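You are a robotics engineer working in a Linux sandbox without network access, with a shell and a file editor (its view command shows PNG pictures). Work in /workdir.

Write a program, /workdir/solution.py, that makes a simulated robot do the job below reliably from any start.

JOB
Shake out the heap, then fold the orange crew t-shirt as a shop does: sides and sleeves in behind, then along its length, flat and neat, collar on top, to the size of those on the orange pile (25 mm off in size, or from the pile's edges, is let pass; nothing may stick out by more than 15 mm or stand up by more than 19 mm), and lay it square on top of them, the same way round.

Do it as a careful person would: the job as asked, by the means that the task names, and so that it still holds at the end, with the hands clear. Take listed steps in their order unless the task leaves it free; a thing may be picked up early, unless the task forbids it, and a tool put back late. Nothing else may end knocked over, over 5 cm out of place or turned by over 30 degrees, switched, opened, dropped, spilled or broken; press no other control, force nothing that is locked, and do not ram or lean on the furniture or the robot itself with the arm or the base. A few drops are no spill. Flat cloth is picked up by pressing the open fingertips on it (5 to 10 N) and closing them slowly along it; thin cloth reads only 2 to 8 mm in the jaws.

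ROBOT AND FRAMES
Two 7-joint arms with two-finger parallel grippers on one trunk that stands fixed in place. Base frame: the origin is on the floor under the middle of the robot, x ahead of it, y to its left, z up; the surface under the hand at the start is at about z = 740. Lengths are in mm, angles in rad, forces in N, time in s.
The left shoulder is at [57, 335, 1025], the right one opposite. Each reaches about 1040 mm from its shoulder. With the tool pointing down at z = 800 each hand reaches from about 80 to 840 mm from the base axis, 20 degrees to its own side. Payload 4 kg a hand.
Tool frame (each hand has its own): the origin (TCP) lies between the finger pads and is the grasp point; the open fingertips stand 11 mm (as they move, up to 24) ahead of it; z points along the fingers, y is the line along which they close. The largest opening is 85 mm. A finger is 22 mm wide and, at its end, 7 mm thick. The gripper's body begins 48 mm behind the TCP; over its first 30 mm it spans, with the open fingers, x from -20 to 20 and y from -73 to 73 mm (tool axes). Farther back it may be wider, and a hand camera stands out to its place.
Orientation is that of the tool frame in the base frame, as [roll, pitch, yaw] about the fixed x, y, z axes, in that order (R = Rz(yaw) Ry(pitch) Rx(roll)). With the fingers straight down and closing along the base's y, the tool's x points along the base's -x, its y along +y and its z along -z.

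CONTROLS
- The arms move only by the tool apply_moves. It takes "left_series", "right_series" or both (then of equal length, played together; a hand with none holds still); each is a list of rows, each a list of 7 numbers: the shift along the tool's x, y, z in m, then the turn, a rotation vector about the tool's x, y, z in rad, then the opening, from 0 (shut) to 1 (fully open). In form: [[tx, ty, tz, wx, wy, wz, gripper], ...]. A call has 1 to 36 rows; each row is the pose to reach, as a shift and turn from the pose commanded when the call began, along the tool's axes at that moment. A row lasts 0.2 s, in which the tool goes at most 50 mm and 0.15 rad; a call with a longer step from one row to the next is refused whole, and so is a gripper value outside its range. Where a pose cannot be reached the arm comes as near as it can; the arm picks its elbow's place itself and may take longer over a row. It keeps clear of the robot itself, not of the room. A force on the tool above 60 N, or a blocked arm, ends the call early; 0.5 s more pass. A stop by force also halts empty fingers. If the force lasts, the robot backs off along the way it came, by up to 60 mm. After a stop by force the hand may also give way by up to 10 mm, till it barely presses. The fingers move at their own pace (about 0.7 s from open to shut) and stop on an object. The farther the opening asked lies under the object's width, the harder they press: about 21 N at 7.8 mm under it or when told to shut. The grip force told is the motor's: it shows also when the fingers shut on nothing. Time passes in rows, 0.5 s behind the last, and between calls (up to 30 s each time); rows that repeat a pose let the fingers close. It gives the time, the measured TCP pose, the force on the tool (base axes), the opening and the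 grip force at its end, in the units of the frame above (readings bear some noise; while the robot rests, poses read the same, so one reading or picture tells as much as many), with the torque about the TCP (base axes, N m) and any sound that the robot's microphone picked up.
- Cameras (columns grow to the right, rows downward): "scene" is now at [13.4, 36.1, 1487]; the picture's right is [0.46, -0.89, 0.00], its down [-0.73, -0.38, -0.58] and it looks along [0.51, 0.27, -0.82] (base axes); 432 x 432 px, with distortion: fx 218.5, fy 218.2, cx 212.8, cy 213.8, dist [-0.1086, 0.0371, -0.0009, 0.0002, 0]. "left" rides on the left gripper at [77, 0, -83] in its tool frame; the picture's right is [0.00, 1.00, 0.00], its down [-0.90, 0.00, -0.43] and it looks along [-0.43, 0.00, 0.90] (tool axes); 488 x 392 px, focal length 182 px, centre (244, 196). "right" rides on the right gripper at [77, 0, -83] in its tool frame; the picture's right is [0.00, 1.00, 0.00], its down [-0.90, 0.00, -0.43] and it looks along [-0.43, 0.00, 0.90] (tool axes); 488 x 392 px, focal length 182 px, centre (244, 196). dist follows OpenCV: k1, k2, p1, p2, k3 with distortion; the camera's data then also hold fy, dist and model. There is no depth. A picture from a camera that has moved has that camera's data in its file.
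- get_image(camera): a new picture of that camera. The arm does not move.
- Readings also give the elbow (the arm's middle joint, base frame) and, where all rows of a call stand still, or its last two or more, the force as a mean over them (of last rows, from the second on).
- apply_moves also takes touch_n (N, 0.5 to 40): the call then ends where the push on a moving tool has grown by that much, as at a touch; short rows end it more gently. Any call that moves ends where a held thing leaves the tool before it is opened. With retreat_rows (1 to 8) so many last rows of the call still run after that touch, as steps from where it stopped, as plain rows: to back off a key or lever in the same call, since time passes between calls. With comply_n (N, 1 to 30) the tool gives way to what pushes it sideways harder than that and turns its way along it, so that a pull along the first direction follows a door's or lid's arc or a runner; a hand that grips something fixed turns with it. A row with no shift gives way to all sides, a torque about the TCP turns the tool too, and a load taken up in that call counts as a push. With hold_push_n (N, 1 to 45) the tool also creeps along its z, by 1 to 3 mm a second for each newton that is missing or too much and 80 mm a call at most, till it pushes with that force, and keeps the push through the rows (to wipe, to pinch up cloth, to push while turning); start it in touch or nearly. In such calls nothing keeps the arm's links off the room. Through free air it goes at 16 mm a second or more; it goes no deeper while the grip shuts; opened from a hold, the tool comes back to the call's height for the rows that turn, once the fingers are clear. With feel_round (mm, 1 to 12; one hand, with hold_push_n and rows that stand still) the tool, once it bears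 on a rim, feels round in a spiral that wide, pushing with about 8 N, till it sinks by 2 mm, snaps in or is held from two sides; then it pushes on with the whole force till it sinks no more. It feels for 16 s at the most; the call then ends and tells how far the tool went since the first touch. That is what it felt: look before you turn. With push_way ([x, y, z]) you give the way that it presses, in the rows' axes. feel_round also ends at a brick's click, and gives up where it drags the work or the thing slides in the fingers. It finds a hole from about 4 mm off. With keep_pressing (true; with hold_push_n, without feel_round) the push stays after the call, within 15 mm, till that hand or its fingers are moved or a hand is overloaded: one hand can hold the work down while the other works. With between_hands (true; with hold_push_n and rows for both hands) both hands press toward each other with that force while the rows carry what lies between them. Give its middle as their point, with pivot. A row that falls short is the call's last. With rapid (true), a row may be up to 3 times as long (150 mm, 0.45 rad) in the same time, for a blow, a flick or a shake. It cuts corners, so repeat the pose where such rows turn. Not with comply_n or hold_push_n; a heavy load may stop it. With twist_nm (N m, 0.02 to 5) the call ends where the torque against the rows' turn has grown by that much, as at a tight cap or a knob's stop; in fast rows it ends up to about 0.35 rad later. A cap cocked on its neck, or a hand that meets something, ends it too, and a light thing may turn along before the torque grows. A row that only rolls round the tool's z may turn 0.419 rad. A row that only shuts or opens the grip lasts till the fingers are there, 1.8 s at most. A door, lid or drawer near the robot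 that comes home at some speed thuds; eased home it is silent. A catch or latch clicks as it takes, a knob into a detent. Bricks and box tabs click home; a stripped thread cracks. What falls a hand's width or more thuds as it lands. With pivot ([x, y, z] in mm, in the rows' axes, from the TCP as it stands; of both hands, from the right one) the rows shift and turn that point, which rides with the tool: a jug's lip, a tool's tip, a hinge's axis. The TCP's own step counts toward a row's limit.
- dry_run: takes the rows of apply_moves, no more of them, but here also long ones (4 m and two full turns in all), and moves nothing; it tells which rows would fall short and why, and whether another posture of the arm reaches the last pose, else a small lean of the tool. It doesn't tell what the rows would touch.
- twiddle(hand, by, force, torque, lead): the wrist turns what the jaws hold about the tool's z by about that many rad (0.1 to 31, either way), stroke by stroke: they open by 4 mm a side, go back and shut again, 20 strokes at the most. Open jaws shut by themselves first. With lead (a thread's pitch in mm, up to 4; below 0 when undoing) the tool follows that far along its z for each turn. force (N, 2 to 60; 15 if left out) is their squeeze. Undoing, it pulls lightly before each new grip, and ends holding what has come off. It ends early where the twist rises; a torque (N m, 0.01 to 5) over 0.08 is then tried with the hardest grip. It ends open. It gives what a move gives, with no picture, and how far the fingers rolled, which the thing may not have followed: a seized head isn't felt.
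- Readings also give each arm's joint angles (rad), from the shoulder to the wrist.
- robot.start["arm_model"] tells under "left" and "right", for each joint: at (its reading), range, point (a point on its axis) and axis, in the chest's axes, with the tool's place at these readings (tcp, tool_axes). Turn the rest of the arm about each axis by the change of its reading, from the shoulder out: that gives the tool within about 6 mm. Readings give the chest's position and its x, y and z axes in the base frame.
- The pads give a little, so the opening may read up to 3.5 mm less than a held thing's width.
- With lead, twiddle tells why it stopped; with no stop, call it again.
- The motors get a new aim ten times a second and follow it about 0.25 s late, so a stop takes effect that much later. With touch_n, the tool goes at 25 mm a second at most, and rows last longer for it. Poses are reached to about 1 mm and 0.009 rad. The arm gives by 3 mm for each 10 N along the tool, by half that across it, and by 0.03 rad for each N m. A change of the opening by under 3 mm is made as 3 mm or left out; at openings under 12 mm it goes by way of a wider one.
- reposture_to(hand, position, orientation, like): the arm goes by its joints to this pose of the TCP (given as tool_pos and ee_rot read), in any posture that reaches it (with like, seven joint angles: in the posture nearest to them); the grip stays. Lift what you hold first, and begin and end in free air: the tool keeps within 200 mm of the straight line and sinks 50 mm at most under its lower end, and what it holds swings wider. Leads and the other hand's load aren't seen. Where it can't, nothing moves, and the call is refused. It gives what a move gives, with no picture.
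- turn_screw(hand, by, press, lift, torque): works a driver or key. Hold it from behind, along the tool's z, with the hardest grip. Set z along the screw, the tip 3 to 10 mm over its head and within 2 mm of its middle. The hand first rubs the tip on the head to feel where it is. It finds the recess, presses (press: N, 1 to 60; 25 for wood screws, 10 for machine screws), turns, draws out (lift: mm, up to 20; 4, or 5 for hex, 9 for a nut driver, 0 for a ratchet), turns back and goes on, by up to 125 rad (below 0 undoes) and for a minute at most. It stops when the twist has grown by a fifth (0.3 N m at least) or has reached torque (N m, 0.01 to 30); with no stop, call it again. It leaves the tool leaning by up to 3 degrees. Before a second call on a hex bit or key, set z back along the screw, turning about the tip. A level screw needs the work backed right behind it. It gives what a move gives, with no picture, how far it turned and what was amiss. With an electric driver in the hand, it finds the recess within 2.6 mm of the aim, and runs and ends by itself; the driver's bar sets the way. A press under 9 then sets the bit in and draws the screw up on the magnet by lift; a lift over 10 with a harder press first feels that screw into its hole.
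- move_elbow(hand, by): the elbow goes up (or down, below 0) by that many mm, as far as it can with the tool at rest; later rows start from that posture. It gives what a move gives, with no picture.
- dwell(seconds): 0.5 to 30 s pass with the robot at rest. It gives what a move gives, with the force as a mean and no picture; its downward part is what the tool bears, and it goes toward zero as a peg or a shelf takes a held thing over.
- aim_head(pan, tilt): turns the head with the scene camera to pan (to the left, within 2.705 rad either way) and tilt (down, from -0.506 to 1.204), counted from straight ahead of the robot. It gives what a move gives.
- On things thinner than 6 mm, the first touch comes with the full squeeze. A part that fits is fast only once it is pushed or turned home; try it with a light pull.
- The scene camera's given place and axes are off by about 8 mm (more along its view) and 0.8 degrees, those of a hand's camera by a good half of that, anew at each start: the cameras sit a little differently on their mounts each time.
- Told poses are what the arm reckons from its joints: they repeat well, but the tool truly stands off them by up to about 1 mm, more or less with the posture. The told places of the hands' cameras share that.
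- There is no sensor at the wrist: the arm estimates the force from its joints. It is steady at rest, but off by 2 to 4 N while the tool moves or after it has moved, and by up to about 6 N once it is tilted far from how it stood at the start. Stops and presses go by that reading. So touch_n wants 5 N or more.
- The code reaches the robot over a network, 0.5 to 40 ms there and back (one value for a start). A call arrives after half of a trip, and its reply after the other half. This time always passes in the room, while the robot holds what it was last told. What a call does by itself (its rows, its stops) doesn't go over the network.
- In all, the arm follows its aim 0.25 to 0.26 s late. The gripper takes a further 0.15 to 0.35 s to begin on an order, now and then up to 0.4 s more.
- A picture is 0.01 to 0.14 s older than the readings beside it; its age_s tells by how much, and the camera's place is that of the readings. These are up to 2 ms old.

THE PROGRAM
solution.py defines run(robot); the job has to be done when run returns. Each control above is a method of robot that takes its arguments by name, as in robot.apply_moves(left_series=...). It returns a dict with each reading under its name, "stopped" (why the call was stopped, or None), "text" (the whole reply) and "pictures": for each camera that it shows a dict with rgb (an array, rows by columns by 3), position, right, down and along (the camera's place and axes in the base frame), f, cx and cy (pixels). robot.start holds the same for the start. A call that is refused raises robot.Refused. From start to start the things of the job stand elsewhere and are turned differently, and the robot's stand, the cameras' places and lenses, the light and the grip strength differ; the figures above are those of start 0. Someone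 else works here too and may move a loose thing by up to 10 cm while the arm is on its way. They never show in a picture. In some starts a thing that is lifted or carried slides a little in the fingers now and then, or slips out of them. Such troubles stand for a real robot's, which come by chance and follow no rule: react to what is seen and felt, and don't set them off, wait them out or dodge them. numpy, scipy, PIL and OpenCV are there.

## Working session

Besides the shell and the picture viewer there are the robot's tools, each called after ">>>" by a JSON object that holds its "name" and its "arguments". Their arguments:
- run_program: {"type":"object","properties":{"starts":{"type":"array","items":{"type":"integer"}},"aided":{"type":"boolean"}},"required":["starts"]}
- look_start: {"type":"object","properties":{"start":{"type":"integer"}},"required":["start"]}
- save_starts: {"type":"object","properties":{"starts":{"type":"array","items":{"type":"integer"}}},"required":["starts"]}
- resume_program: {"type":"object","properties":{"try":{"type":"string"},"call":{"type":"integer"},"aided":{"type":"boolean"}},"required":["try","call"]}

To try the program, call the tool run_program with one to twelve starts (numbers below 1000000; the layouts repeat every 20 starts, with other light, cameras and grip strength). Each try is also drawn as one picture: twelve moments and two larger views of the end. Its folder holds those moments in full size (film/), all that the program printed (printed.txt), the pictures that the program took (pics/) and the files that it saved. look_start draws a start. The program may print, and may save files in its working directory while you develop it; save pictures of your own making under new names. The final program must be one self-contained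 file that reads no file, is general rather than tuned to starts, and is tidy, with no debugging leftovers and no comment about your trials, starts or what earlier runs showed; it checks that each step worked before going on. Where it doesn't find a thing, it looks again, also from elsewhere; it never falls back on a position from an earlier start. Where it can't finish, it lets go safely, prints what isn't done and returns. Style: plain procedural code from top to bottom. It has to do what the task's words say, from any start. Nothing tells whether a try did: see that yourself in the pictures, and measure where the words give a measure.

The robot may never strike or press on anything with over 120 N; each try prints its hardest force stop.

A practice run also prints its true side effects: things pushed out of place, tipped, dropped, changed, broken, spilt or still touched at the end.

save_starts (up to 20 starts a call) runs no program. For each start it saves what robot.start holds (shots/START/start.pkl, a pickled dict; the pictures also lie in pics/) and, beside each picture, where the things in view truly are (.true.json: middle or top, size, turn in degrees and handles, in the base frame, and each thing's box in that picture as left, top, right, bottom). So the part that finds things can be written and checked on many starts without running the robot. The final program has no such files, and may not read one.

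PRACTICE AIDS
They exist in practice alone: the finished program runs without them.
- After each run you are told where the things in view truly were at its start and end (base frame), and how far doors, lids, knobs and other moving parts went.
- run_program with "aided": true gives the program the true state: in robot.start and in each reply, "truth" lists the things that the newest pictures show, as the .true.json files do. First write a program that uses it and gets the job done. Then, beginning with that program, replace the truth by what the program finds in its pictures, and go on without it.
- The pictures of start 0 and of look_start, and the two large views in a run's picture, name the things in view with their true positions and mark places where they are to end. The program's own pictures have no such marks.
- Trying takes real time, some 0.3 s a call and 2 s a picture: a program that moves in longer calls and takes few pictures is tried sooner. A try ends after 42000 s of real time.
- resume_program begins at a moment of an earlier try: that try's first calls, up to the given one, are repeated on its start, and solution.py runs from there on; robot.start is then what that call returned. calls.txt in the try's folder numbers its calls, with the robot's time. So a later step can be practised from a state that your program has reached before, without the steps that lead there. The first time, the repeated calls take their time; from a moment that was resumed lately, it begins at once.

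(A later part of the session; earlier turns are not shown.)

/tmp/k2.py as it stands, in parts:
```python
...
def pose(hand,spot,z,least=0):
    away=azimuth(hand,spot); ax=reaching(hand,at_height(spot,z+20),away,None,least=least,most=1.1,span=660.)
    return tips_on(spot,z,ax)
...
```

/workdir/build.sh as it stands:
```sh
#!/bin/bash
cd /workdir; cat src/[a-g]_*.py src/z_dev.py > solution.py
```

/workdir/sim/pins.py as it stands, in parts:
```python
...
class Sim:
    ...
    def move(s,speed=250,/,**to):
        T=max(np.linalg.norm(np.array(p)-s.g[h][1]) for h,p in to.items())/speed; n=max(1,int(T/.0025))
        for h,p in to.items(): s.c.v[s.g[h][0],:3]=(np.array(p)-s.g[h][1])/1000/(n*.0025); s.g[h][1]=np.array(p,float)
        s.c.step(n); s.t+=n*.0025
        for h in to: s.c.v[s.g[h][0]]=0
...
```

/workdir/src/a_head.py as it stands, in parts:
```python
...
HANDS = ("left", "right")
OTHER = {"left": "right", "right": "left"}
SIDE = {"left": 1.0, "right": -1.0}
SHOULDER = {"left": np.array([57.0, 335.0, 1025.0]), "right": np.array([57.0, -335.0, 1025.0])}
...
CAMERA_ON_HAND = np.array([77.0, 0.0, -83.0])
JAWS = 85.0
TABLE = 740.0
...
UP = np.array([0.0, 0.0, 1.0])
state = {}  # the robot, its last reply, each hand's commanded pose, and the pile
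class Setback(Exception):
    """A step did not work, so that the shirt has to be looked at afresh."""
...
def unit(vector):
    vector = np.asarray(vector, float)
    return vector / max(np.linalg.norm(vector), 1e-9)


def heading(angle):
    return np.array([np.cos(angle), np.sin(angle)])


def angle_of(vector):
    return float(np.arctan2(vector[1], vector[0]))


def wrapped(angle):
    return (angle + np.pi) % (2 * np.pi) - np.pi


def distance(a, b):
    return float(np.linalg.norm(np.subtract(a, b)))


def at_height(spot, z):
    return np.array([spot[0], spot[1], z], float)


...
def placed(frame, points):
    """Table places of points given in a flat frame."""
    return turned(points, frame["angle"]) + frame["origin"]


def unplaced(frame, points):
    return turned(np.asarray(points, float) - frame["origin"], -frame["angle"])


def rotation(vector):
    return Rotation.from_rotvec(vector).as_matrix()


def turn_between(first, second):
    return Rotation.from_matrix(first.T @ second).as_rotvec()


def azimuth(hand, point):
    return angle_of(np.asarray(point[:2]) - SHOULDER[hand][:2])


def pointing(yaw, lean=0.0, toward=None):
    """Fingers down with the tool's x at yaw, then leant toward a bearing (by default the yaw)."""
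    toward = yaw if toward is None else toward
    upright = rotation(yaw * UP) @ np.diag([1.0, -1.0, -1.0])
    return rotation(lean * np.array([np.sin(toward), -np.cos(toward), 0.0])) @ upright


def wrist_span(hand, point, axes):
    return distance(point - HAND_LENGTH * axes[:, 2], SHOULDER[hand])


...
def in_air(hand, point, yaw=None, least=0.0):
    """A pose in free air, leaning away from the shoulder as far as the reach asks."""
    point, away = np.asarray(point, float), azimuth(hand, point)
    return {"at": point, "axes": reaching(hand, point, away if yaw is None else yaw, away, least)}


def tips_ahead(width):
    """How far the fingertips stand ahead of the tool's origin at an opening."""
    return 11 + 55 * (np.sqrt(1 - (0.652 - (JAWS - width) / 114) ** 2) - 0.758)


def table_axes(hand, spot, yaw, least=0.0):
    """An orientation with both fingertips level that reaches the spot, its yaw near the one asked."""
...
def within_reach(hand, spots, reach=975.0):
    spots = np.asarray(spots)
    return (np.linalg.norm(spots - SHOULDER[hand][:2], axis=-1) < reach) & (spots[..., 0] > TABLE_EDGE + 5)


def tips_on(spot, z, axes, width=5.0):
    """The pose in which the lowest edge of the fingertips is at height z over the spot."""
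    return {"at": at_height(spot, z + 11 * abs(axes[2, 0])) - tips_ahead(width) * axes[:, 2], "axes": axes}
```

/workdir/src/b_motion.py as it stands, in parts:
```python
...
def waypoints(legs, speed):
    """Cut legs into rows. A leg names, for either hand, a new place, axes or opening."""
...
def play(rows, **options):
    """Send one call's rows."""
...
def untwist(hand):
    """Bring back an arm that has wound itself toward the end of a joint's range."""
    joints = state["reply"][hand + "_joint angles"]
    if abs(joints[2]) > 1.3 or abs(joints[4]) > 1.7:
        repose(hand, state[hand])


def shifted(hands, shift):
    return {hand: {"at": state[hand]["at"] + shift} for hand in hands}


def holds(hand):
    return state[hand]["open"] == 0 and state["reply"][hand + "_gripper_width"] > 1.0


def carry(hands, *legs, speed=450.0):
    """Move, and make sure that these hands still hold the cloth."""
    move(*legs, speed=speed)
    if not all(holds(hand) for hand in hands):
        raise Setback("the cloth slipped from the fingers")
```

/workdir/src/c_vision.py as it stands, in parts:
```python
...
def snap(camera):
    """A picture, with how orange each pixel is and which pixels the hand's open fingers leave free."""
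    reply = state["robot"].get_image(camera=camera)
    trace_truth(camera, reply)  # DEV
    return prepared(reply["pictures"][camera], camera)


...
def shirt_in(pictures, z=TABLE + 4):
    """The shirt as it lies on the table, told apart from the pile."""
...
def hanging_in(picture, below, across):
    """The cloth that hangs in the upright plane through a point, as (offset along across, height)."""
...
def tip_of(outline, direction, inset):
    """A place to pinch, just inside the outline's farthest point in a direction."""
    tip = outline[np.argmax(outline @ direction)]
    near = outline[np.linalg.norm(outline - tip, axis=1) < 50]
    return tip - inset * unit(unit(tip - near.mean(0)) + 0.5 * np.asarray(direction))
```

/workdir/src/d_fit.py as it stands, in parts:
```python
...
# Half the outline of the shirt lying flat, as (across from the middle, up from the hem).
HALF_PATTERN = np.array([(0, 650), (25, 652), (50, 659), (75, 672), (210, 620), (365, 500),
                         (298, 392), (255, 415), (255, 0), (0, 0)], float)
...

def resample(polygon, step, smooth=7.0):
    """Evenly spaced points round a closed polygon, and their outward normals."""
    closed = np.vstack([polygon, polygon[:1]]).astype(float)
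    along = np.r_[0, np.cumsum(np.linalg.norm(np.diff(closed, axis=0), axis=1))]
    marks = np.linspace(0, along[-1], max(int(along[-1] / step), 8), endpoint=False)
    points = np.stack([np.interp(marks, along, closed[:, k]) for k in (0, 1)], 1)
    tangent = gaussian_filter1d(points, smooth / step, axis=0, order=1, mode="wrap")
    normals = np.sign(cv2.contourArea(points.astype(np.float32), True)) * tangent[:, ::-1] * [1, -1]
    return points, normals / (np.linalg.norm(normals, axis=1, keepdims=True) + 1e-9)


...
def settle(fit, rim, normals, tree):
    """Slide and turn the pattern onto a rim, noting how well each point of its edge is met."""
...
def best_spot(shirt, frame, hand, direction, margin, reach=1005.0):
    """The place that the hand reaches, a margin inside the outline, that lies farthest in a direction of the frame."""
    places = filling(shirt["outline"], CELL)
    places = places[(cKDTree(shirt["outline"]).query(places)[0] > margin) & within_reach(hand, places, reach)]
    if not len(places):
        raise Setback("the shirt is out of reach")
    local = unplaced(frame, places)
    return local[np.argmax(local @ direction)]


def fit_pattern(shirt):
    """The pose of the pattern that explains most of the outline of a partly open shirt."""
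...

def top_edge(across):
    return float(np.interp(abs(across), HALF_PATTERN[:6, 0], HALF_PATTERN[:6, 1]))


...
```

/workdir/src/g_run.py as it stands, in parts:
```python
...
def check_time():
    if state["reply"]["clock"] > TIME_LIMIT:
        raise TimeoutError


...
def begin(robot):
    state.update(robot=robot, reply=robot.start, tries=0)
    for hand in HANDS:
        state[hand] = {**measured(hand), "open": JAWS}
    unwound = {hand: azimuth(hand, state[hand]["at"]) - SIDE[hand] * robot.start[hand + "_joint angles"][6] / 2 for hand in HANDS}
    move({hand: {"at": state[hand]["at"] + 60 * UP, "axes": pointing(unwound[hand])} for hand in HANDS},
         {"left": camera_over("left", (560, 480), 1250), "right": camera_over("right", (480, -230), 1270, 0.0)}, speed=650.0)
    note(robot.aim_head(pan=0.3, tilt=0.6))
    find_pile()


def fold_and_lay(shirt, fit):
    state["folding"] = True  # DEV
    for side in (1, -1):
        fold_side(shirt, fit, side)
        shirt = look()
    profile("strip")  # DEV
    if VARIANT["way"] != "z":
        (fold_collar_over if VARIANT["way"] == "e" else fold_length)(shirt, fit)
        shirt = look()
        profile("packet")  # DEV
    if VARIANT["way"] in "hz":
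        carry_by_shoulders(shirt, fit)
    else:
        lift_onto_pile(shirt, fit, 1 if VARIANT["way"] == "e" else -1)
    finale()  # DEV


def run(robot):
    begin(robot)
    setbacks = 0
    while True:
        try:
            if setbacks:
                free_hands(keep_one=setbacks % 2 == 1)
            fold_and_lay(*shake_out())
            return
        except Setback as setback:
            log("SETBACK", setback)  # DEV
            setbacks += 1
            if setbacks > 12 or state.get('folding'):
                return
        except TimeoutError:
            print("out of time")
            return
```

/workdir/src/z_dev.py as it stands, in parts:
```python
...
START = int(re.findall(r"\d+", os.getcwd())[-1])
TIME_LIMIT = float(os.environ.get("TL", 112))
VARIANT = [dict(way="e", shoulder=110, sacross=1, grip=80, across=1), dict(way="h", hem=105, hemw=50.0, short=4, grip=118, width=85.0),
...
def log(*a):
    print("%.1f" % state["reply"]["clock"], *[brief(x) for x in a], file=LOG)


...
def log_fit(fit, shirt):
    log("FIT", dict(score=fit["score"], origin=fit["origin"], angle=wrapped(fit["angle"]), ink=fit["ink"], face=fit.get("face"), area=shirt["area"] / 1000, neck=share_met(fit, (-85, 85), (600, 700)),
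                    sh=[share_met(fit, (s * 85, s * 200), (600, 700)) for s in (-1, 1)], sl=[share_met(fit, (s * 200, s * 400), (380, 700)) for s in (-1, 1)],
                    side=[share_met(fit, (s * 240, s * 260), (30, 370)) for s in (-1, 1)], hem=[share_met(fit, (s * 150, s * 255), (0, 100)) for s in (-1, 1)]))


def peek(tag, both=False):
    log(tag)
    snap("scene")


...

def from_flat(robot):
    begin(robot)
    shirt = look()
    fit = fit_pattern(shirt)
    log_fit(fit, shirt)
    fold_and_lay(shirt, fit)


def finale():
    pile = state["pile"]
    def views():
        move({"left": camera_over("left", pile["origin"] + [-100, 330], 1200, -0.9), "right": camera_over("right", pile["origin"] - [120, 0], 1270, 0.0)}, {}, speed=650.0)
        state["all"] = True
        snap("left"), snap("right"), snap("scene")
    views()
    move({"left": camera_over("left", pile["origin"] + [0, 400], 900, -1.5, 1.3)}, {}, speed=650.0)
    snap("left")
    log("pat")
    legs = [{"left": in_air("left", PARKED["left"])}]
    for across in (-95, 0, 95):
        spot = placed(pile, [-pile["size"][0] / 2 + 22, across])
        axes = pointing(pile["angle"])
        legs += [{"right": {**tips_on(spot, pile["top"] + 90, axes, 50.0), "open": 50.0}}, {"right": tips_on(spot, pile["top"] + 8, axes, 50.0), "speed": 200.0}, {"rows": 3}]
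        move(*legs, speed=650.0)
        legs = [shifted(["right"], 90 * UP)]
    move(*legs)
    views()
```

View /workdir/view/a.png

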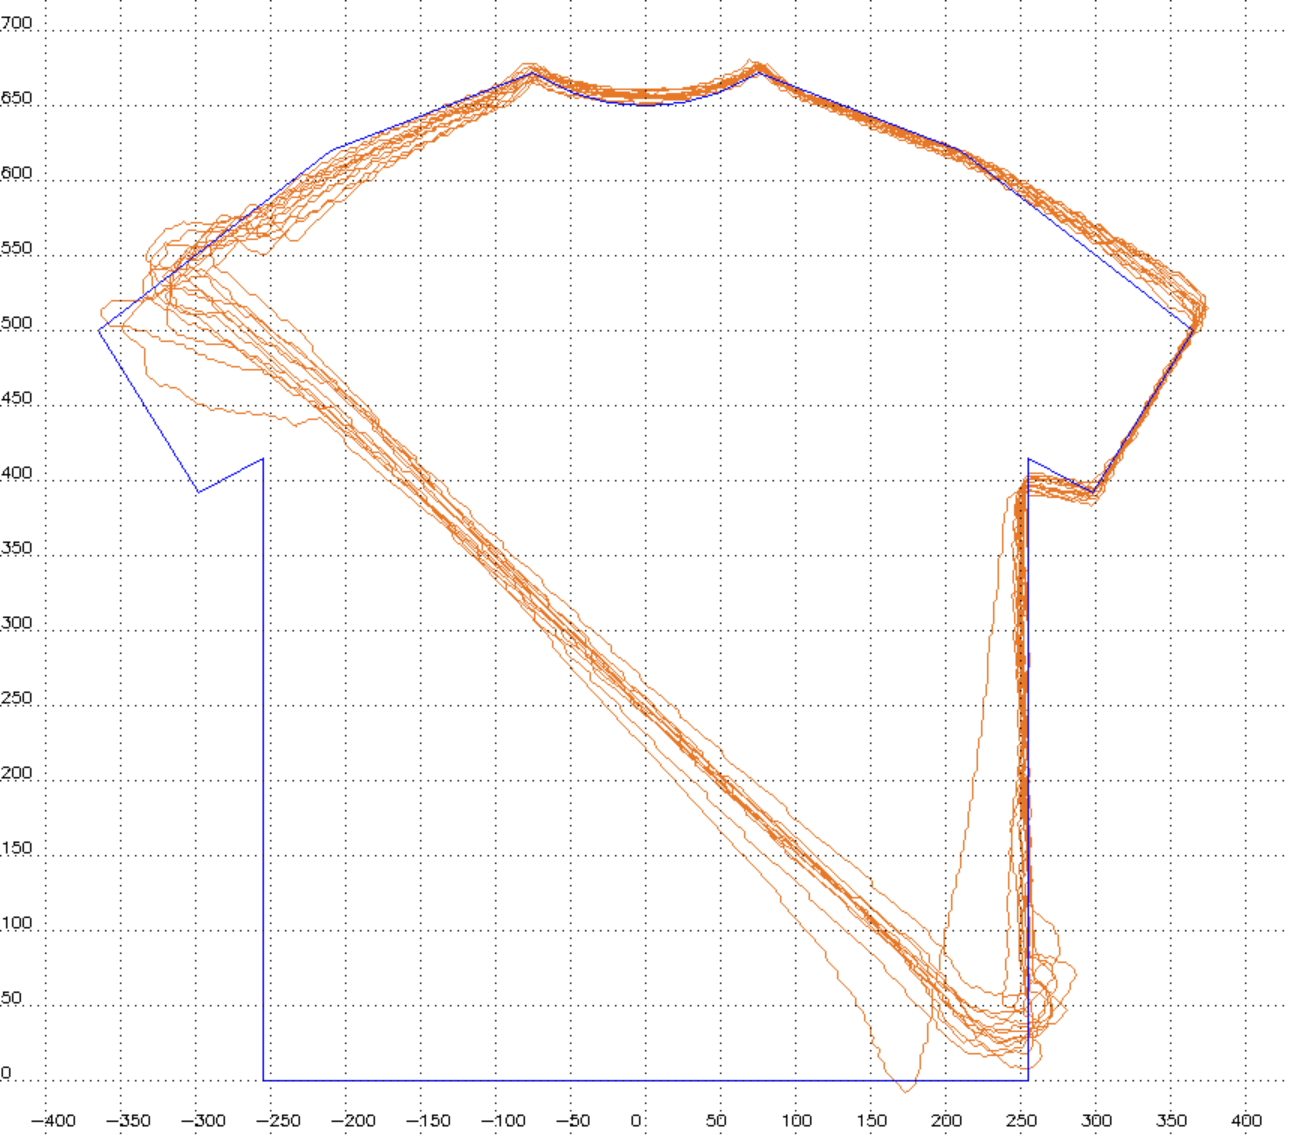

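```bash
cd /workdir; mkdir -p old/b010 && cp src/*.py old/b010/; python3 - <<'E'
import re
p='/workdir/src/d_fit.py'; s=open(p).read()
a=s.index('HALF_PATTERN = '); b=s.index('def resample')
s=s[:a]+'''HALF_PATTERN = np.array([(0, 656), (25, 657), (50, 662), (75, 673), (140, 641), (210, 616), (371, 515),
                         (298, 391), (250, 398), (243, 0), (0, 0)], float)
PATTERN = np.vstack([HALF_PATTERN[::-1], HALF_PATTERN[1:-1] * [-1, 1]])
HALF_WIDTH, LENGTH, LETTERING = 243.0, 673.0, 457.0


'''+s[b:]
s=s[:s.index('def top_edge')]+'''def edge_line(local, side, up):
    """Slope and offset of the outline's left (side 1) or right (-1) edge within a range up."""
    levels = np.linspace(*up, 12)
    bands = [side * local[np.abs(local[:, 1] - level) < 8, 0] for level in levels]
    if not all(len(band) for band in bands):
        raise Setback("the shirt has lost its shape")
    return np.polyfit(levels, [side * band.max() for band in bands], 1)


def edge_at(local, across, sense):
    """How far up (sense 1) or down (-1) the outline reaches at a place across."""
    near = local[np.abs(local[:, 0] - across) < 12, 1]
    if not len(near):
        raise Setback("the shirt has lost its shape")
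    return sense * np.max(sense * near)
'''
s=s.replace('''    places = places[(cKDTree(shirt["outline"]).query(places)[0] > margin) & within_reach(hand, places, reach)]
''','''    places = places[(cKDTree(shirt["outline"]).query(places)[0] > margin) & within_reach(hand, places, reach)]
''')
open(p,'w').write(s)
E
cat > src/e_steps.py <<'E'


# ---------------------------------------------------------------- handling cloth

LAYER = 2.0
PARKED = {"left": (480, 660, 1150), "right": (420, -340, 1200)}


def camera_over(hand, spot, z, yaw=None, lean=0.42):
    """The pose, with open jaws, that puts the hand's camera at a height over a spot."""
    axes = pointing(azimuth(hand, spot) if yaw is None else yaw, lean)
    return {"at": at_height(spot, z) - axes @ CAMERA_ON_HAND, "axes": axes, "open": JAWS}


def look():
    """Take the empty hands up, and find the shirt with their cameras."""
    poses = {"left": camera_over("left", (400, 380), 1400, 0.0, 0.36), "right": camera_over("right", (400, 60), 1300, 0.7)}
    poses = {hand: poses[hand] for hand in HANDS if not holds(hand)}
    move(poses, {}, speed=650.0)
    shirt = shirt_in([snap(hand) for hand in poses])
    for hand in poses:
        untwist(hand)
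    return shirt


def pressing(hand, spot, level, axes, width, force):
    """The pose in which fingertips that have just been set down at a level press with about a force."""
    excess = state["reply"][hand + "_wrist_force"][2] - force
    return tips_on(spot, max(level + np.clip(excess / 3.3, -3.0, 10.0), TABLE + 1.0) - 1.0, axes, width)


def press_and_shut(spots, axes, width, layers, force):
    """Set the open fingertips on the cloth, close them along it and lift a little."""
    level = TABLE + LAYER * layers - 2.5
    above = {hand: {**tips_on(spots[hand], level + 70, axes[hand], width), "open": width} for hand in spots}
    above.update({hand: in_air(hand, PARKED[hand]) for hand in HANDS if hand not in spots and not holds(hand)})
    move(above, {}, {**{hand: tips_on(spots[hand], level, axes[hand], width) for hand in spots}, "speed": 200.0}, speed=650.0)
    down = {hand: {**pressing(hand, spots[hand], level, axes[hand], width / 2, force), "open": 0.6 * width} for hand in spots}
    lifted = {hand: {"at": down[hand]["at"] + 25 * UP} for hand in spots}
    move(down, {hand: {"open": 0.0} for hand in spots}, *[{}] * VARIANT["wait"], lifted)


def pinch(spots, yaws, inward, width=46.0, layers=2, force=8.0, lean=0.0, tilt=0.0, turn=0.0):
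    """Pinch the cloth at a spot for each hand; a hand that misses tries again farther in.

    With a tilt, the outer finger stands lower than the inner one.
    """
    axes = {hand: table_axes(hand, spots[hand], yaws[hand], lean) @ rotation(turn * UP) for hand in spots}
    for hand in spots:
        closing = axes[hand][:, 1] * np.sign(axes[hand][:2, 1] @ (inward - spots[hand]))
        axes[hand] = rotation(tilt * np.cross(closing, UP)) @ axes[hand]
    for deeper in (0, 16):
        empty = {hand: spots[hand] + deeper * unit(inward - spots[hand]) for hand in spots if not holds(hand)}
        if empty:
            log("pinch", empty, width + deeper)  # DEV
            press_and_shut(empty, axes, min(width + deeper, JAWS), layers, force)
    if not all(holds(hand) for hand in spots):
        let_go(list(spots))
        raise Setback("the fingers closed on nothing")


def let_go(hands, away=(0.0, 0.0), width=40.0):
    """Open the jaws where they are, and take them up clear of the cloth."""
    move({hand: {"open": width} for hand in hands}, shifted(hands, at_height(away, 4)), shifted(hands, at_height(away, 100)), speed=300.0)


def spread_out(hands, level, width=52.0):
    """Let go by opening the fingertips while they press, which draws the pinched cloth flat again."""
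    spots = {hand: fingertips(hand)[:2] for hand in hands}
    move({hand: tips_on(spots[hand], level, state[hand]["axes"]) for hand in hands}, speed=150.0)
    down = {hand: pressing(hand, spots[hand], level, state[hand]["axes"], width / 2, 6.0) for hand in hands}
    move(down, {hand: {"open": width} for hand in hands}, {hand: {"at": down[hand]["at"] + 100 * UP} for hand in hands}, speed=300.0)


def shake(hands, times):
    carry(hands, *[shifted(hands, -110 * UP), shifted(hands, 0 * UP)] * times, {"rows": 2}, speed=600.0)


def abreast(middle, z, span, bearing):
    """Both hands in the air, span apart, across a bearing."""
    poses = {hand: in_air(hand, at_height(middle + SIDE[hand] * span / 2 * heading(bearing + np.pi / 2), z + 20), bearing + state["yaws"][hand])
             for hand in HANDS}
    return {hand: {**pose, "at": pose["at"] - 20 * UP - tips_ahead(5) * pose["axes"][:, 2]} for hand, pose in poses.items()}


def fingertips(hand):
    return state[hand]["at"] + tips_ahead(5) * state[hand]["axes"][:, 2]


def hands_apart():
    return distance(fingertips("left"), fingertips("right"))


# ---------------------------------------------------------------- shaking out

HANGING_HEIGHT = 1545.0
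# For each hand: where it lets the shirt hang, the way it then draws it, and where the other hand waits.
DRAWING = {"left": ((590, 100), 1.6, (480, -260)), "right": ((450, 255), -0.42, (520, 640))}


def take_lowest_point(hand):
    """Hang and shake the shirt from one hand, trail it onto the table, and pinch its end with the other.

    Gives the length of cloth between the hands.
    """
    other = OTHER[hand]
    spot, bearing, aside = DRAWING[hand]
    spot, way = np.array(spot, float), heading(bearing)
    legs = [shifted([hand], 80 * UP), {hand: in_air(hand, at_height(spot, 1150)), other: in_air(other, at_height(aside, 1080))}]
    if holds(other):
        legs += [{other: {"open": JAWS}}]
    carry([hand], *legs, {hand: in_air(hand, at_height(spot, HANGING_HEIGHT))}, speed=600.0)
    for arm in HANDS:
        untwist(arm)
    shake([hand], 2)
    picture = snap("scene")
    across = heading(angle_of(spot - picture["position"][:2]) + np.pi / 2)
    length = np.clip(HANGING_HEIGHT - hanging_in(picture, state[hand]["at"], across)["outline"][:, 1].min(), 380, 740)
    log("hang", hand, length)  # DEV
    for again in (False, True):
        trail = [{hand: in_air(hand, at_height(spot + gone * way, TABLE + length - sunk))} for gone, sunk in ((50, 5), (200, 80), (420, 175))]
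        trail[-1][other] = camera_over(other, spot + 185 * way - 110 * heading(azimuth(other, spot)), 1140)
        back = [{other: in_air(other, at_height(aside, 1080))}, {hand: in_air(hand, at_height(spot, TABLE + length + 150)), "rows": 7}]
        carry([hand], *back * again, *trail, {}, speed=400.0)
        tip = tip_of(shirt_in([snap(other)])["outline"], -way, 18)
        trailing = distance(tip, fingertips(hand)[:2])
        length = fingertips(hand)[2] - TABLE + 0.65 * trailing
        log("trail", trailing, length)  # DEV
        if trailing > 130:
            break
        length -= 70
    if not within_reach(other, tip) or trailing < 100:
        raise Setback("the end of the shirt is out of reach")
    how = VARIANT["tip"] if other == "left" else "A"
    state["yaws"][other] = np.pi / 2 if how == "B" else 0.0
    if how == "C":
        pinch({other: tip + 6 * way}, {other: bearing + np.pi / 2}, tip + 100 * way, width=50.0)
    elif how == "B":
        move({other: {"axes": pointing(1.2)}}, speed=650.0)
        pinch({other: tip}, {other: bearing - 0.25}, tip + 100 * way, width=50.0, turn=np.pi)
    else:
        pinch({other: tip}, {other: bearing}, tip + 100 * way, width=50.0)
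    return length


def raise_between(slack, taut):
    """Lift the shirt between both hands, stretch it from a slack span till it pulls, and shake it.

    Gives the span, and how far the shirt hangs down.
    """
    middle, z = np.array([540.0, 340.0]), 1430.0
    carry(HANDS, shifted(HANDS, 70 * UP), abreast(middle, 1130, min(slack, hands_apart() + 100), 0.0),
          abreast(middle, z, slack, 0.0), {}, speed=550.0)
    play(waypoints([abreast(middle, z, taut, 0.0)], 50.0), touch_n=6.0)
    span = hands_apart() - 14 * bool(state["reply"]["stopped"])
    log("span", slack, taut, span)  # DEV
    wide, low = abreast(middle, z, span, 0.0), abreast(middle, z - 110, span, 0.0)
    carry(HANDS, wide, low, wide, low, wide, {"rows": 2}, speed=600.0)
    return span, z - hanging_in(snap("scene"), at_height(middle, z), np.array([0.0, 1.0]))["outline"][:, 1].min()


def lay_down(span, depth):
    """Lower the hanging shirt till it touches and draw it out flat, turning so that its collar comes near.

    The left hand lets go; the right one holds on, just above the pile's height.
    """
    anchor, reach = np.array([370.0, 590.0]), min(depth, 430)
    course = [(-50, depth + 35, -0.15), (-35, depth - 10, -0.18), (55, depth - 40, -0.35),
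              (0.5 * reach, 0.55 * depth, -0.58), (reach - 110, 125, -0.6), (reach, 62, -0.6)]
    legs = [abreast(anchor + gone * heading(bearing) - 138 * heading(bearing + np.pi / 2), TABLE + height, span, bearing)
            for gone, height, bearing in course]
    corner = legs[-1]["left"]["at"][:2] + tips_ahead(5) * legs[-1]["left"]["axes"][:2, 2]
    legs[-1]["left"] = tips_on(corner, TABLE + 25, table_axes("left", corner, state["yaws"]["left"] - 0.6))
    carry(HANDS, {**legs[0], "rows": 7}, {"rows": 2})
    peek("lay")  # DEV
    carry(HANDS, *legs[1:-1], {**legs[-1], "speed": 250.0}, speed=350.0)
    spread_out(["left"], TABLE + 5)


def lay_from_far_ends(hand):
    """From a hold at any point, find far ends of the shirt by hanging it, and lay it out between two of them."""
    for _ in range(3):
        length = take_lowest_point(hand)
        hand = OTHER[hand]
        if length > 610:
            break
    span, depth = raise_between(min(length - 60, 650), min(length + 110, 720))
    log("depth", depth)  # DEV
    lay_down(span, np.clip(depth, 300, 620))


def take_with(hand, spot, inward):
    other = OTHER[hand]
    move({other: in_air(other, PARKED[other]), hand: in_air(hand, at_height(spot, 1000))}, speed=650.0)
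    pinch({hand: spot}, {hand: angle_of(spot - inward)}, inward, width=50.0, layers=3)
    state["yaws"][hand] = 0.0


def take_anywhere(shirt, bearing=None):
    """Pinch the outline where it lies toward a bearing, or else where it sticks out farthest."""
    rim = np.array([point for point in shirt["outline"] if any(within_reach(hand, point) for hand in HANDS)])
    if not len(rim):
        raise Setback("the shirt is out of reach")
    rays = rim - shirt["middle"]
    lengths = np.linalg.norm(rays, axis=1)
    best = np.argmax(lengths if bearing is None else rays @ heading(bearing) / lengths)
    spot = tip_of(rim[np.linalg.norm(rim - rim[best], axis=1) < 60], unit(rays[best]), 20)
    take_with("right" if distance(spot, SHOULDER["right"][:2]) < 880 else "left", spot, shirt["middle"])


def lies_on_diagonal(shirt, fit):
    """Whether the shirt lies flat and face down, but for one corner of the hem that is folded over its back."""
    if fit["score"] < 850 or fit["ink"] > 300 or abs(wrapped(fit["angle"] - np.pi / 2 - 0.12)) > 0.3 or not holds("right"):
        return False
    crease = edge_line(unplaced(fit, shirt["outline"]), -1, (120, 380))
    log("crease", crease, np.polyval(crease, 247), unplaced(fit, fingertips("right")[:2]))  # DEV
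    return abs(np.polyval(crease, 247)) < 45 and abs(crease[0] + 1.04) < 0.25


def shake_out():
    """Open the shirt out until it lies on its diagonal; gives the pattern's place."""
    while True:
        held = [hand for hand in HANDS if holds(hand)]
        if held:
            lay_from_far_ends(held[0])
        shirt = look()
        fit = fit_pattern(shirt)
        log_fit(fit, shirt)  # DEV
        if lies_on_diagonal(shirt, fit) or held and MOCK:
            return fit
        check_time()
        if not holds("right"):
            state["tries"] += 1
            take_anywhere(shirt, None if shirt["area"] < 100000 else np.pi + 0.9 * (-1) ** state["tries"])
E
cat > src/f_fold.py <<'E'


# ---------------------------------------------------------------- folding

FOLD_ALLOWANCE = 11.0  # a fold's roll takes up cloth, so that it ends this far inside its mirror line
FLAP_TIP = np.array([226.0, 466.0])  # where the hem's corner lies when the shirt is folded on its diagonal


def swing_over(targets, arch, top, axes=None):
    """Carry what the hands hold in a low arch to a target for each, and set it down at a height."""
    starts = {hand: fingertips(hand)[:2] for hand in targets}
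    first = {hand: state[hand]["axes"] for hand in targets}
    last = {hand: first[hand] if wrist_span(hand, at_height(targets[hand], TABLE + 20), first[hand]) < 690
            else table_axes(hand, targets[hand], azimuth(hand, targets[hand])) for hand in targets}
    last.update(axes or {})
    legs = []
    for phase in np.linspace(0, np.pi, 11)[1:]:
        share = (1 - np.cos(phase)) / 2
        legs.append({hand: tips_on(starts[hand] + share * (targets[hand] - starts[hand]),
                                   TABLE + top + arch * distance(targets[hand], starts[hand]) / 2 * np.sin(phase),
                                   first[hand] @ rotation(share * turn_between(first[hand], last[hand]))) for hand in targets})
    carry(list(targets), *legs, {}, speed=400.0)


def release(hands, layers, away):
    if VARIANT["release"] == "spread":
        spread_out(hands, TABLE + LAYER * layers + 1)
    else:
        move({hand: tips_on(fingertips(hand), TABLE + LAYER * layers + 5, state[hand]["axes"]) for hand in hands}, speed=150.0)
        let_go(hands, 38 * np.asarray(away), 24.0)


def mirrored(point, line):
    return np.array([2 * line - point[0], point[1]])


def open_flap(fit):
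    """Turn the folded corner of the hem out, so that the shirt lies open; the left hand keeps it.

    Gives the place in the pattern that it holds.
    """
    inset = VARIANT["inset"]
    spot = placed(fit, FLAP_TIP - inset * np.array([0.65, 0.76]))
    pinch({"left": spot}, {"left": 1.6}, placed(fit, [0, 247]), width=VARIANT["flapw"], layers=4 + VARIANT["light"], force=8.0 - 4 * VARIANT["light"])
    point = np.array([inset * 0.7 - HALF_WIDTH, inset * 0.7])
    target = placed(fit, point + [7, 7])
    swing_over({"left": target}, 0.9, 16, {"left": table_axes("left", target, azimuth("left", target))})
    peek("open")  # DEV
    return point


def fold_right_side(fit, corner):
    """Fold the side whose sleeve and corner the hands hold onto the back."""
    line = -state["pile"]["size"][1] / 2 - FOLD_ALLOWANCE
    sleeve = unplaced(fit, fingertips("right")[:2])
    targets = {"left": placed(fit, mirrored(corner, line) - [8, 0]), "right": placed(fit, mirrored(sleeve, line))}
    move(shifted(["right"], 15 * UP))
    swing_over(targets, 0.8, 26, {"right": table_axes("right", targets["right"], 0.5)})
    release(HANDS, 4.5, heading(fit["angle"]))


def fold_left_side(shirt, fit):
    """Fold the other side onto the back, so that the strip is as wide as the pile."""
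    width = state["pile"]["size"][1]
    other = edge_line(unplaced(fit, shirt["outline"]), -1, (70, 560))
    points = {"right": best_spot(shirt, fit, "right", [1, 0.5], 20), "left": best_spot(shirt, fit, "left", [1, -1], 20)}
    lines = {hand: width / 2 + FOLD_ALLOWANCE + 0.6 * (np.polyval(other, points[hand][1]) + width / 2) for hand in HANDS}
    log("side", points, lines, np.polyval(other, [0, 600]))  # DEV
    if any(points[hand][0] - lines[hand] < 25 for hand in HANDS):
        raise Setback("a side does not lie out for folding")
    spots = {hand: placed(fit, points[hand]) for hand in HANDS}
    pinch(spots, {hand: azimuth(hand, spots[hand]) for hand in HANDS}, placed(fit, [0, 300]), width=40.0)
    swing_over({hand: placed(fit, mirrored(points[hand], lines[hand]) + [8, 0]) for hand in HANDS}, 0.8, 26)
    release(HANDS, 5, -heading(fit["angle"]))


def strip_in(shirt, fit):
    """The pattern's frame, set square on the folded shirt, and the outline in it."""
    local = unplaced(fit, shirt["outline"])
    low, high = local[:, 1].min(), local[:, 1].max()
    sides = np.array([edge_line(local, side, (low + 50, high - 80)) for side in (-1, 1)])
    log("strip", [[np.polyval(line, v) for v in (low, high)] for line in sides], low, high)  # DEV
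    middle = sides.mean(0)
    frame = {"origin": placed(fit, [middle[1], 0]), "angle": fit["angle"] - middle[0]}
    return frame, unplaced(frame, shirt["outline"])


def fold_length(shirt, fit):
    """Fold the hem up over the back, so that the packet is as long as those on the pile."""
    frame, local = strip_in(shirt, fit)
    crease = local[:, 1].max() - state["pile"]["size"][0] - FOLD_ALLOWANCE - 6
    half, bearing = VARIANT["hem"], frame["angle"] - np.pi / 2
    hem = np.median([edge_at(local, across, -1) for across in range(-100, 101, 25)])
    points = {hand: np.array([SIDE[hand] * half, max(edge_at(local, SIDE[hand] * min(half, 110), -1), hem) + 20]) for hand in HANDS}
    spots = {hand: placed(frame, points[hand]) for hand in HANDS}
    pinch(spots, {hand: azimuth(hand, spots[hand]) for hand in HANDS}, placed(frame, [0, 300]), width=50.0, layers=VARIANT["heml"])
    swing_over({hand: placed(frame, [points[hand][0], 2 * crease - points[hand][1]]) for hand in HANDS}, 0.85, 40,
               {"left": pointing(bearing - 0.5, 0.1), "right": pointing(bearing + 0.6, 0.4)})
    release(HANDS, 9, -heading(bearing))


def holding(middle, z, bearing, half, yaws):
    """Both hands with their fingertips to either side of a point, across a bearing."""
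    poses = {}
    for hand in HANDS:
        tips = at_height(middle + SIDE[hand] * half * heading(bearing + np.pi / 2), z)
        axes = in_air(hand, tips, bearing + yaws[hand])["axes"]
        poses[hand] = {"at": tips - tips_ahead(5) * axes[:, 2], "axes": axes}
    return poses


def lift_onto_pile(shirt, fit):
    """Lift the packet by its fold, and lay it on the pile with its front up and its collar away."""
    pile = state["pile"]
    frame, local = strip_in(shirt, fit)
    half, across = VARIANT["grip"], VARIANT["across"]
    points = {hand: np.array([SIDE[hand] * half, edge_at(local, SIDE[hand] * half, -1) + (18 if across else 24)]) for hand in HANDS}
    length = np.ptp(local[:, 1]) - 15
    spots = {hand: placed(frame, points[hand]) for hand in HANDS}
    start, bearing = np.mean(list(spots.values()), axis=0), frame["angle"] - np.pi / 2
    pinch(spots, {hand: bearing - SIDE[hand] * (1.45 if across else 0.1) for hand in HANDS}, shirt["middle"],
          width=64.0 if across else 50.0, layers=VARIANT["foldl"], lean=0.2, tilt=0.1 * across)
    yaws = {hand: angle_of(state[hand]["axes"][:, 0]) - bearing for hand in HANDS}
    clear = pile["top"] + length + 35
    way = -length * heading(bearing)
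    rising = [holding(start + 0.7 * (1 - np.cos(phase)) * way, TABLE + 25 + length * np.sin(phase), bearing, half, yaws)
              for phase in (0.4, 0.8, 1.2, 1.57)]
    far, near = pile["size"][0] / 2 + VARIANT["beyond"], -pile["size"][0] / 2 + 22
    carry(HANDS, *rising, holding(start + 0.5 * way, clear, bearing, half, yaws),
          holding(placed(pile, [far, 0]), clear, pile["angle"], half, yaws), {"rows": 2}, speed=350.0)
    peek("over pile")  # DEV
    course = [(far, length + 5), (far - 40, length - 25), (far - 120, length - 100), (near + 120, 135), (near + 40, 60), (near, 24)]
    carry(HANDS, *[holding(placed(pile, [along, 0]), pile["top"] + height, pile["angle"], half, yaws) for along, height in course], {}, speed=250.0)
    peek("on pile")  # DEV
    let_go(HANDS, -22 * heading(pile["angle"]), 50.0)
E
python3 - <<'E'
p='/workdir/src/g_run.py'; s=open(p).read()
a=s.index('def fold_and_lay'); b=s.index('def run(')
s=s[:a]+'''def fold_and_lay(fit):
    fold_right_side(fit, open_flap(fit))
    state["folding"] = True  # DEV
    shirt = look()
    rim, normals = resample(shirt["outline"], 4)
    fit = settle(fit, rim, normals, cKDTree(np.hstack([rim, 22 * normals])))
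    log_fit(fit, shirt)  # DEV
    fold_left_side(shirt, fit)
    fold_length(look(), fit)
    lift_onto_pile(look(), fit)
    finale()  # DEV


'''+s[b:]
s=s.replace("fold_and_lay(*shake_out())","fold_and_lay(shake_out())").replace("tries=0)",'tries=0, yaws={"left": 0.0, "right": 0.0})')
open(p,'w').write(s)
p='/workdir/src/z_dev.py'; s=open(p).read()
a=s.index('TIME_LIMIT'); b=s.index('LOG = ')
s=s[:a]+'''TIME_LIMIT = float(os.environ.get("TL", 75))
MOCK = "/local/" in os.getcwd()
K = int(os.environ.get("VAR", START)) % 12
VARIANT = dict(tip="ABC"[K % 3], wait=K // 6, inset=(35, 48)[K % 2], light=K // 2 % 2, flapw=(40.0, 32.0)[K // 4 % 2],
               release=("spread", "comb")[(K + K // 4) % 2], hem=(105, 128)[K // 2 % 2], heml=(4, 3)[K // 2 % 2],
               grip=(80, 110, 100)[K // 4], across=(1, 1, 0)[K // 4], foldl=(6, 4)[K % 2], beyond=(10, 35)[K // 2 % 2])
'''+s[b:]
s=s.replace("(s * 240, s * 260)","(s * 235, s * 260)").replace("(s * 150, s * 255)","(s * 150, s * 250)")
a=s.index('def from_flat')
s=s[:a]+'''def finale():
    pile = state["pile"]
    move({"left": camera_over("left", pile["origin"] + [-60, 400], 1000, -1.3, 0.75), "right": camera_over("right", pile["origin"] - [120, 0], 1200, 0.0)}, {}, speed=650.0)
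    state["all"] = True
    snap("left"), snap("right"), snap("scene")
'''
open(p,'w').write(s)
E
./build.sh; cat loc.sh lg.sh; (time TL=40 ./loc.sh 0 1 aided=1) 2>&1 | tail -20
```

```text
#!/bin/bash
# loc.sh seedsA seedsB args...
export OMP_NUM_THREADS=1 OPENBLAS_NUM_THREADS=1; cd /workdir; cp solution.py /tmp/sol_$$.py
A=$1; B=$2; shift 2
python3 sim/mock.py /tmp/sol_$$.py $A "$@" & python3 sim/mock.py /tmp/sol_$$.py $B "$@"; wait
#!/bin/bash
# lg.sh DIR [all]
if [ -n "$2" ]; then sed 's/ q\[[^]]*\]//g; s/ F\[0, 0, 0\]//g; s/ lag[0-3]\b//g' $1/log.txt | cut -c1-$2; else grep -v "   \. \|   pic" $1/log.txt | cut -c1-200; fi
grep -v "mock\] pin" $1/printed.txt | tail -12 | cut -c1-200

real	1m55.565s
user	3m15.336s
sys	0m0.556s
```

```bash
cd /workdir; cat local/m_0/log.txt | grep -v "   pic" | cut -c1-250; tail -5 local/m_0/printed.txt; echo; ./lg.sh local/m_1
```

```text
2.9   . begin<run 12 | l [524,470,1142] F[0, 0, 0] w85.0 lag2 q[-0.4, 0.1, -0.1, 1.5, 0.0, 1.1, -0.0] | r [443,-228,1162] F[0, 0, 0] w85.0 lag2 q[0.9, -0.1, 0.5, 1.7, 0.2, 1.2, -0.5] 
4.9   . find_pile<begin 2 | r [444,-230,1163] F[0, 0, 0] w85.0 lag0 q[0.9, -0.1, 0.5, 1.7, 0.2, 1.2, -0.5] 
4.9 pile {origin=[587,-196] angle=-0.03 size=[364,280] top=779}
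6.2   . look<shake_out 4 | l [358,380,1295] F[0, 0, 0] w85.0 lag1 q[-0.4, -0.2, -0.1, 1.3, -0.1, 1.7, 0.3] | r [372,36,1193] F[0, 0, 0] w85.0 lag1 q[1.2, 0.1, 0.3, 1.4, 0.1, 1.3, -0.2] 
6.2 FIT {score=377 origin=[532,772] angle=2.69 ink=0.00 face=None area=61 neck=0.00 sh=[0.36,0.00] sl=[0.66,0.00] side=[0.00,0.00] hem=[0.00,0.00]}
7.5   . take_with<take_anywhere 4 | l [479,657,1152] F[0, 0, 0] w85.0 lag4 q[-0.6, 0.3, 0.2, 1.1, -0.1, 1.4, 0.1] | r [408,375,1002] F[0, 0, 0] w85.0 lag4 q[1.1, 0.7, 0.1, 1.2, -0.1, 0.5, 0.1] 
7.5 pinch {right=[408,379]} 50
9.4   . press_and_shut<pinch 7 | l [480,660,1150] F[0, 0, 0] w85.0 lag0 q[-0.6, 0.4, 0.2, 1.1, -0.1, 1.4, 0.1] | r [416,363,765] F[0, 0, 0] w50.0 lag2 q[0.4, 1.6, -1.1, 0.8, 0.1, 0.8, 1.6] 
10.7   . press_and_shut<pinch 3 | r [418,361,786] F[0, 0, 0] w3.0 lag1 q[0.4, 1.5, -1.1, 0.9, 0.0, 0.8, 1.5] 
13.0   . take_lowest_point<lay_from_far_ends 9 | l [520,640,1080] F[0, 0, 0] w85.0 lag0 q[-0.5, 0.5, 0.1, 1.1, -0.1, 1.4, 0.1] | r [450,255,1540] F[0, 0, 0] w3.0 lag5 q[0.9, 0.2, -0.1, 1.0, 0.1, 0.4, -0.1] 
14.7   . shake<take_lowest_point 6 | r [450,255,1545] F[0, 0, 0] w3.0 lag0 q[0.9, 0.2, -0.1, 1.0, 0.1, 0.4, -0.1] 
14.7 hang right 740
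17.6   . take_lowest_point<lay_from_far_ends 12 | l [476,212,1033] F[0, 0, 0] w85.0 lag1 q[-0.0, 0.1, -0.3, 1.9, 0.0, 0.7, -0.0] | r [833,84,1305] F[0, 0, 0] w3.0 lag1 q[0.5, 0.7, -0.0, 1.1, 0.0, -0.1, -0.0] 
17.6 trail 262 735
17.6 pinch {left=[656,266]} 50
19.3   . press_and_shut<pinch 6 | l [656,266,764] F[0, 0, 0] w50.0 lag2 q[0.0, 1.0, -0.2, 1.2, 0.2, 0.9, 0.2] 
20.6   . press_and_shut<pinch 3 | l [656,266,788] F[0, 0, 0] w3.0 lag1 q[0.0, 1.0, -0.2, 1.2, 0.2, 1.0, 0.2] 
23.1   . raise_between<lay_from_far_ends 10 | l [522,652,1438] F[0, 0, 0] w3.0 lag1 q[-0.7, -0.0, -0.1, 1.2, -0.0, 0.8, 0.6] | r [522,1.80,1438] F[0, 0, 0] w3.0 lag1 q[0.9, -0.0, 0.3, 1.2, 0.0, 0.8, -0.6] 
25.0   . raise_between<lay_from_far_ends 4 | l [522,686,1439] F[0, 0, 0] w3.0 lag0 q[-0.7, -0.0, -0.0, 1.2, -0.0, 0.7, 0.7] | r [521,-32,1440] F[0, 0, 0] w3.0 lag0 q[0.9, -0.1, 0.3, 1.2, 0.0, 0.8, -0.6] 
25.0 span 650 720 720
27.5   . raise_between<lay_from_far_ends 10 | l [522,686,1439] F[0, 0, 0] w3.0 lag0 q[-0.7, -0.0, -0.0, 1.2, -0.0, 0.7, 0.7] | r [522,-32,1440] F[0, 0, 0] w3.0 lag0 q[0.9, -0.1, 0.3, 1.2, 0.0, 0.8, -0.6] 
27.5 depth 414
29.8   . lay_down<lay_from_far_ends 9 | l [348,808,1211] F[0, 0, 0] w3.0 lag0 q[-0.9, 0.2, 0.1, 1.2, -0.1, 1.3, 1.2] | r [244,99,1212] F[0, 0, 0] w3.0 lag0 q[1.1, 0.2, -0.0, 1.2, 0.0, 1.5, -1.3] 
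29.8 lay
32.9   . lay_down<lay_from_far_ends 13 | l [818,552,788] F[0, 0, 0] w3.0 lag2 q[-0.9, 1.4, -0.8, 0.9, -0.4, 0.7, 1.7] | r [429,-54,827] F[0, 0, 0] w3.0 lag2 q[0.7, 0.6, 0.1, 1.8, -0.1, 0.8, -1.2] 
33.6   . spread_out<lay_down 1 | l [819,552,767] F[0, 0, 0] w3.0 lag1 q[-0.9, 1.5, -0.8, 0.9, -0.4, 0.7, 1.7] 
35.1   . spread_out<lay_down 4 | l [820,551,861] F[0, 0, 0] w52.0 lag2 q[-0.9, 1.3, -0.8, 0.9, -0.4, 0.7, 1.6] 
37.0   . look<shake_out 7 | l [358,381,1294] F[0, 0, 0] w85.0 lag1 q[-1.1, -0.2, -0.5, 1.3, -0.3, 1.8, 0.5] 
37.0 FIT {score=829 origin=[946,325] angle=1.85 ink=0.00 face=None area=191 neck=0.91 sh=[0.66,0.87] sl=[0.00,0.66] side=[0.00,0.25] hem=[0.00,0.27]}
37.0 pinch {left=[467,397]} 40
39.3   . press_and_shut<pinch 9 | l [466,397,771] F[0, 0, 6] w40.0 lag3 q[-0.5, 0.8, -0.6, 2.0, 0.7, 0.6, -2.1] 
40.6   . press_and_shut<pinch 3 | l [467,397,792] F[0, 0, 0] w1.5 lag1 q[-0.6, 0.7, -0.6, 1.9, 0.6, 0.7, -2.0] 
45.1   . swing_over<open_flap 20 | l [954,118,782] F[0, 0, 14] w1.5 lag4 q[0.0, 1.4, -0.6, 0.9, 2.4, 0.3, -1.8] 
45.1 open
45.8   . fold_right_side<fold_and_lay 1 | r [431,-55,841] F[0, 0, 0] w3.0 lag1 q[0.7, 0.6, 0.1, 1.8, -0.1, 0.8, -1.2] 
48.5   . swing_over<fold_right_side 11 | l [927,235,787] F[0, 0, 0] w1.5 lag0 q[-0.3, 1.4, -0.9, 1.2, 2.6, 0.4, -1.7] | r [392,77,790] F[0, 0, 0] w3.0 lag1 q[0.8, 0.8, -0.2, 1.5, 0.2, 0.8, -0.5] 
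49.2   . spread_out<release 1 | l [927,235,776] F[0, 0, 14] w1.5 lag5 q[-0.3, 1.4, -0.9, 1.2, 2.6, 0.4, -1.7] | r [392,77,775] F[0, 0, 0] w3.0 lag1 q[0.8, 0.8, -0.2, 1.6, 0.2, 0.8, -0.5] 
50.7   . spread_out<release 4 | l [927,235,870] F[0, 0, 0] w52.0 lag3 q[-0.3, 1.2, -0.8, 1.2, 2.3, 0.3, -1.5] | r [392,77,869] F[0, 0, 0] w52.0 lag2 q[0.8, 0.7, -0.2, 1.5, 0.2, 1.0, -0.5] 
52.6   . look<fold_and_lay 7 | l [358,380,1294] F[0, 0, 0] w85.0 lag1 q[-1.8, 0.4, -2.3, 1.3, 0.5, 1.8, -0.3] | r [372,36,1192] F[0, 0, 0] w85.0 lag1 q[0.7, 0.1, -0.3, 1.4, 0.1, 1.3, -0.3] 
55.2 repose left [-0.23,-0.20,0.02,1.28,-0.09,1.71,0.23] [357,380,1295]
55.2 FIT {score=829 origin=[1021,285] angle=1.42 ink=0.00 face=None area=75 neck=0.00 sh=[0.00,0.00] sl=[0.01,0.00] side=[0.71,0.00] hem=[0.56,0.00]}
55.2 SETBACK the shirt has lost its shape
  [mock] pin right w 3.0 [[228, 582, 1], [228, 582, -1]]
  [mock] pin left w 3.0 [[-255, 0, 0], [-206, 0, 1], [-182, 0, 1], [-216, 21, 1]]
  [mock] pin left w 1.5 [[168, 104, 1], [192, 104, 1], [216, 104, 1], [-192, 436, 1], [144, 104, -1], [168, 104, -1], [156, 125, -1], [180, 125, -1], [-204, 416, -1]]
END t=56 active=47 real=113 maxF=26 {'arms': (169, 7.6), 'mast': (102, 29.8), 'table': (28, 34.2), 'wall': (69, 45.8), 'self': (154, 0.2)}

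4.9 pile {origin=[664,-253] angle=0.23 size=[363,281] top=779}
6.2 FIT {score=470 origin=[990,131] angle=1.36 ink=0.00 face=None area=71 neck=0.84 sh=[0.62,0.53] sl=[0.00,0.00] side=[0.00,0.00] hem=[0.00,0.00]}
7.3 pinch {right=[351,104]} 50
13.9 hang right 740
16.8 trail 212 702
18.5 pinch {left=[658,172]} 50
25.8 span 642 720 653
28.5 depth 406
30.8 lay
37.8 FIT {score=903 origin=[913,312] angle=1.78 ink=0.00 face=None area=203 neck=0.82 sh=[0.74,0.69] sl=[0.24,0.32] side=[0.00,0.71] hem=[0.00,0.30]}
37.8 crease [-1.07,282] 19 [-230,529]
37.8 pinch {left=[453,413]} 40
45.5 open
52.9 FIT {score=903 origin=[878,364] angle=1.89 ink=0.00 face=None area=97 neck=0.00 sh=[0.00,0.00] sl=[0.00,0.00] side=[0.57,0.00] hem=[0.78,0.00]}
52.9 SETBACK the shirt has lost its shape
END t=53 active=44 real=81 maxF=32 {'arms': (115, 51.0), 'mast': (88, 31.4), 'table': (56, 49.8), 'wall': (126, 46.4), 'self': (178, 0.2)}
```

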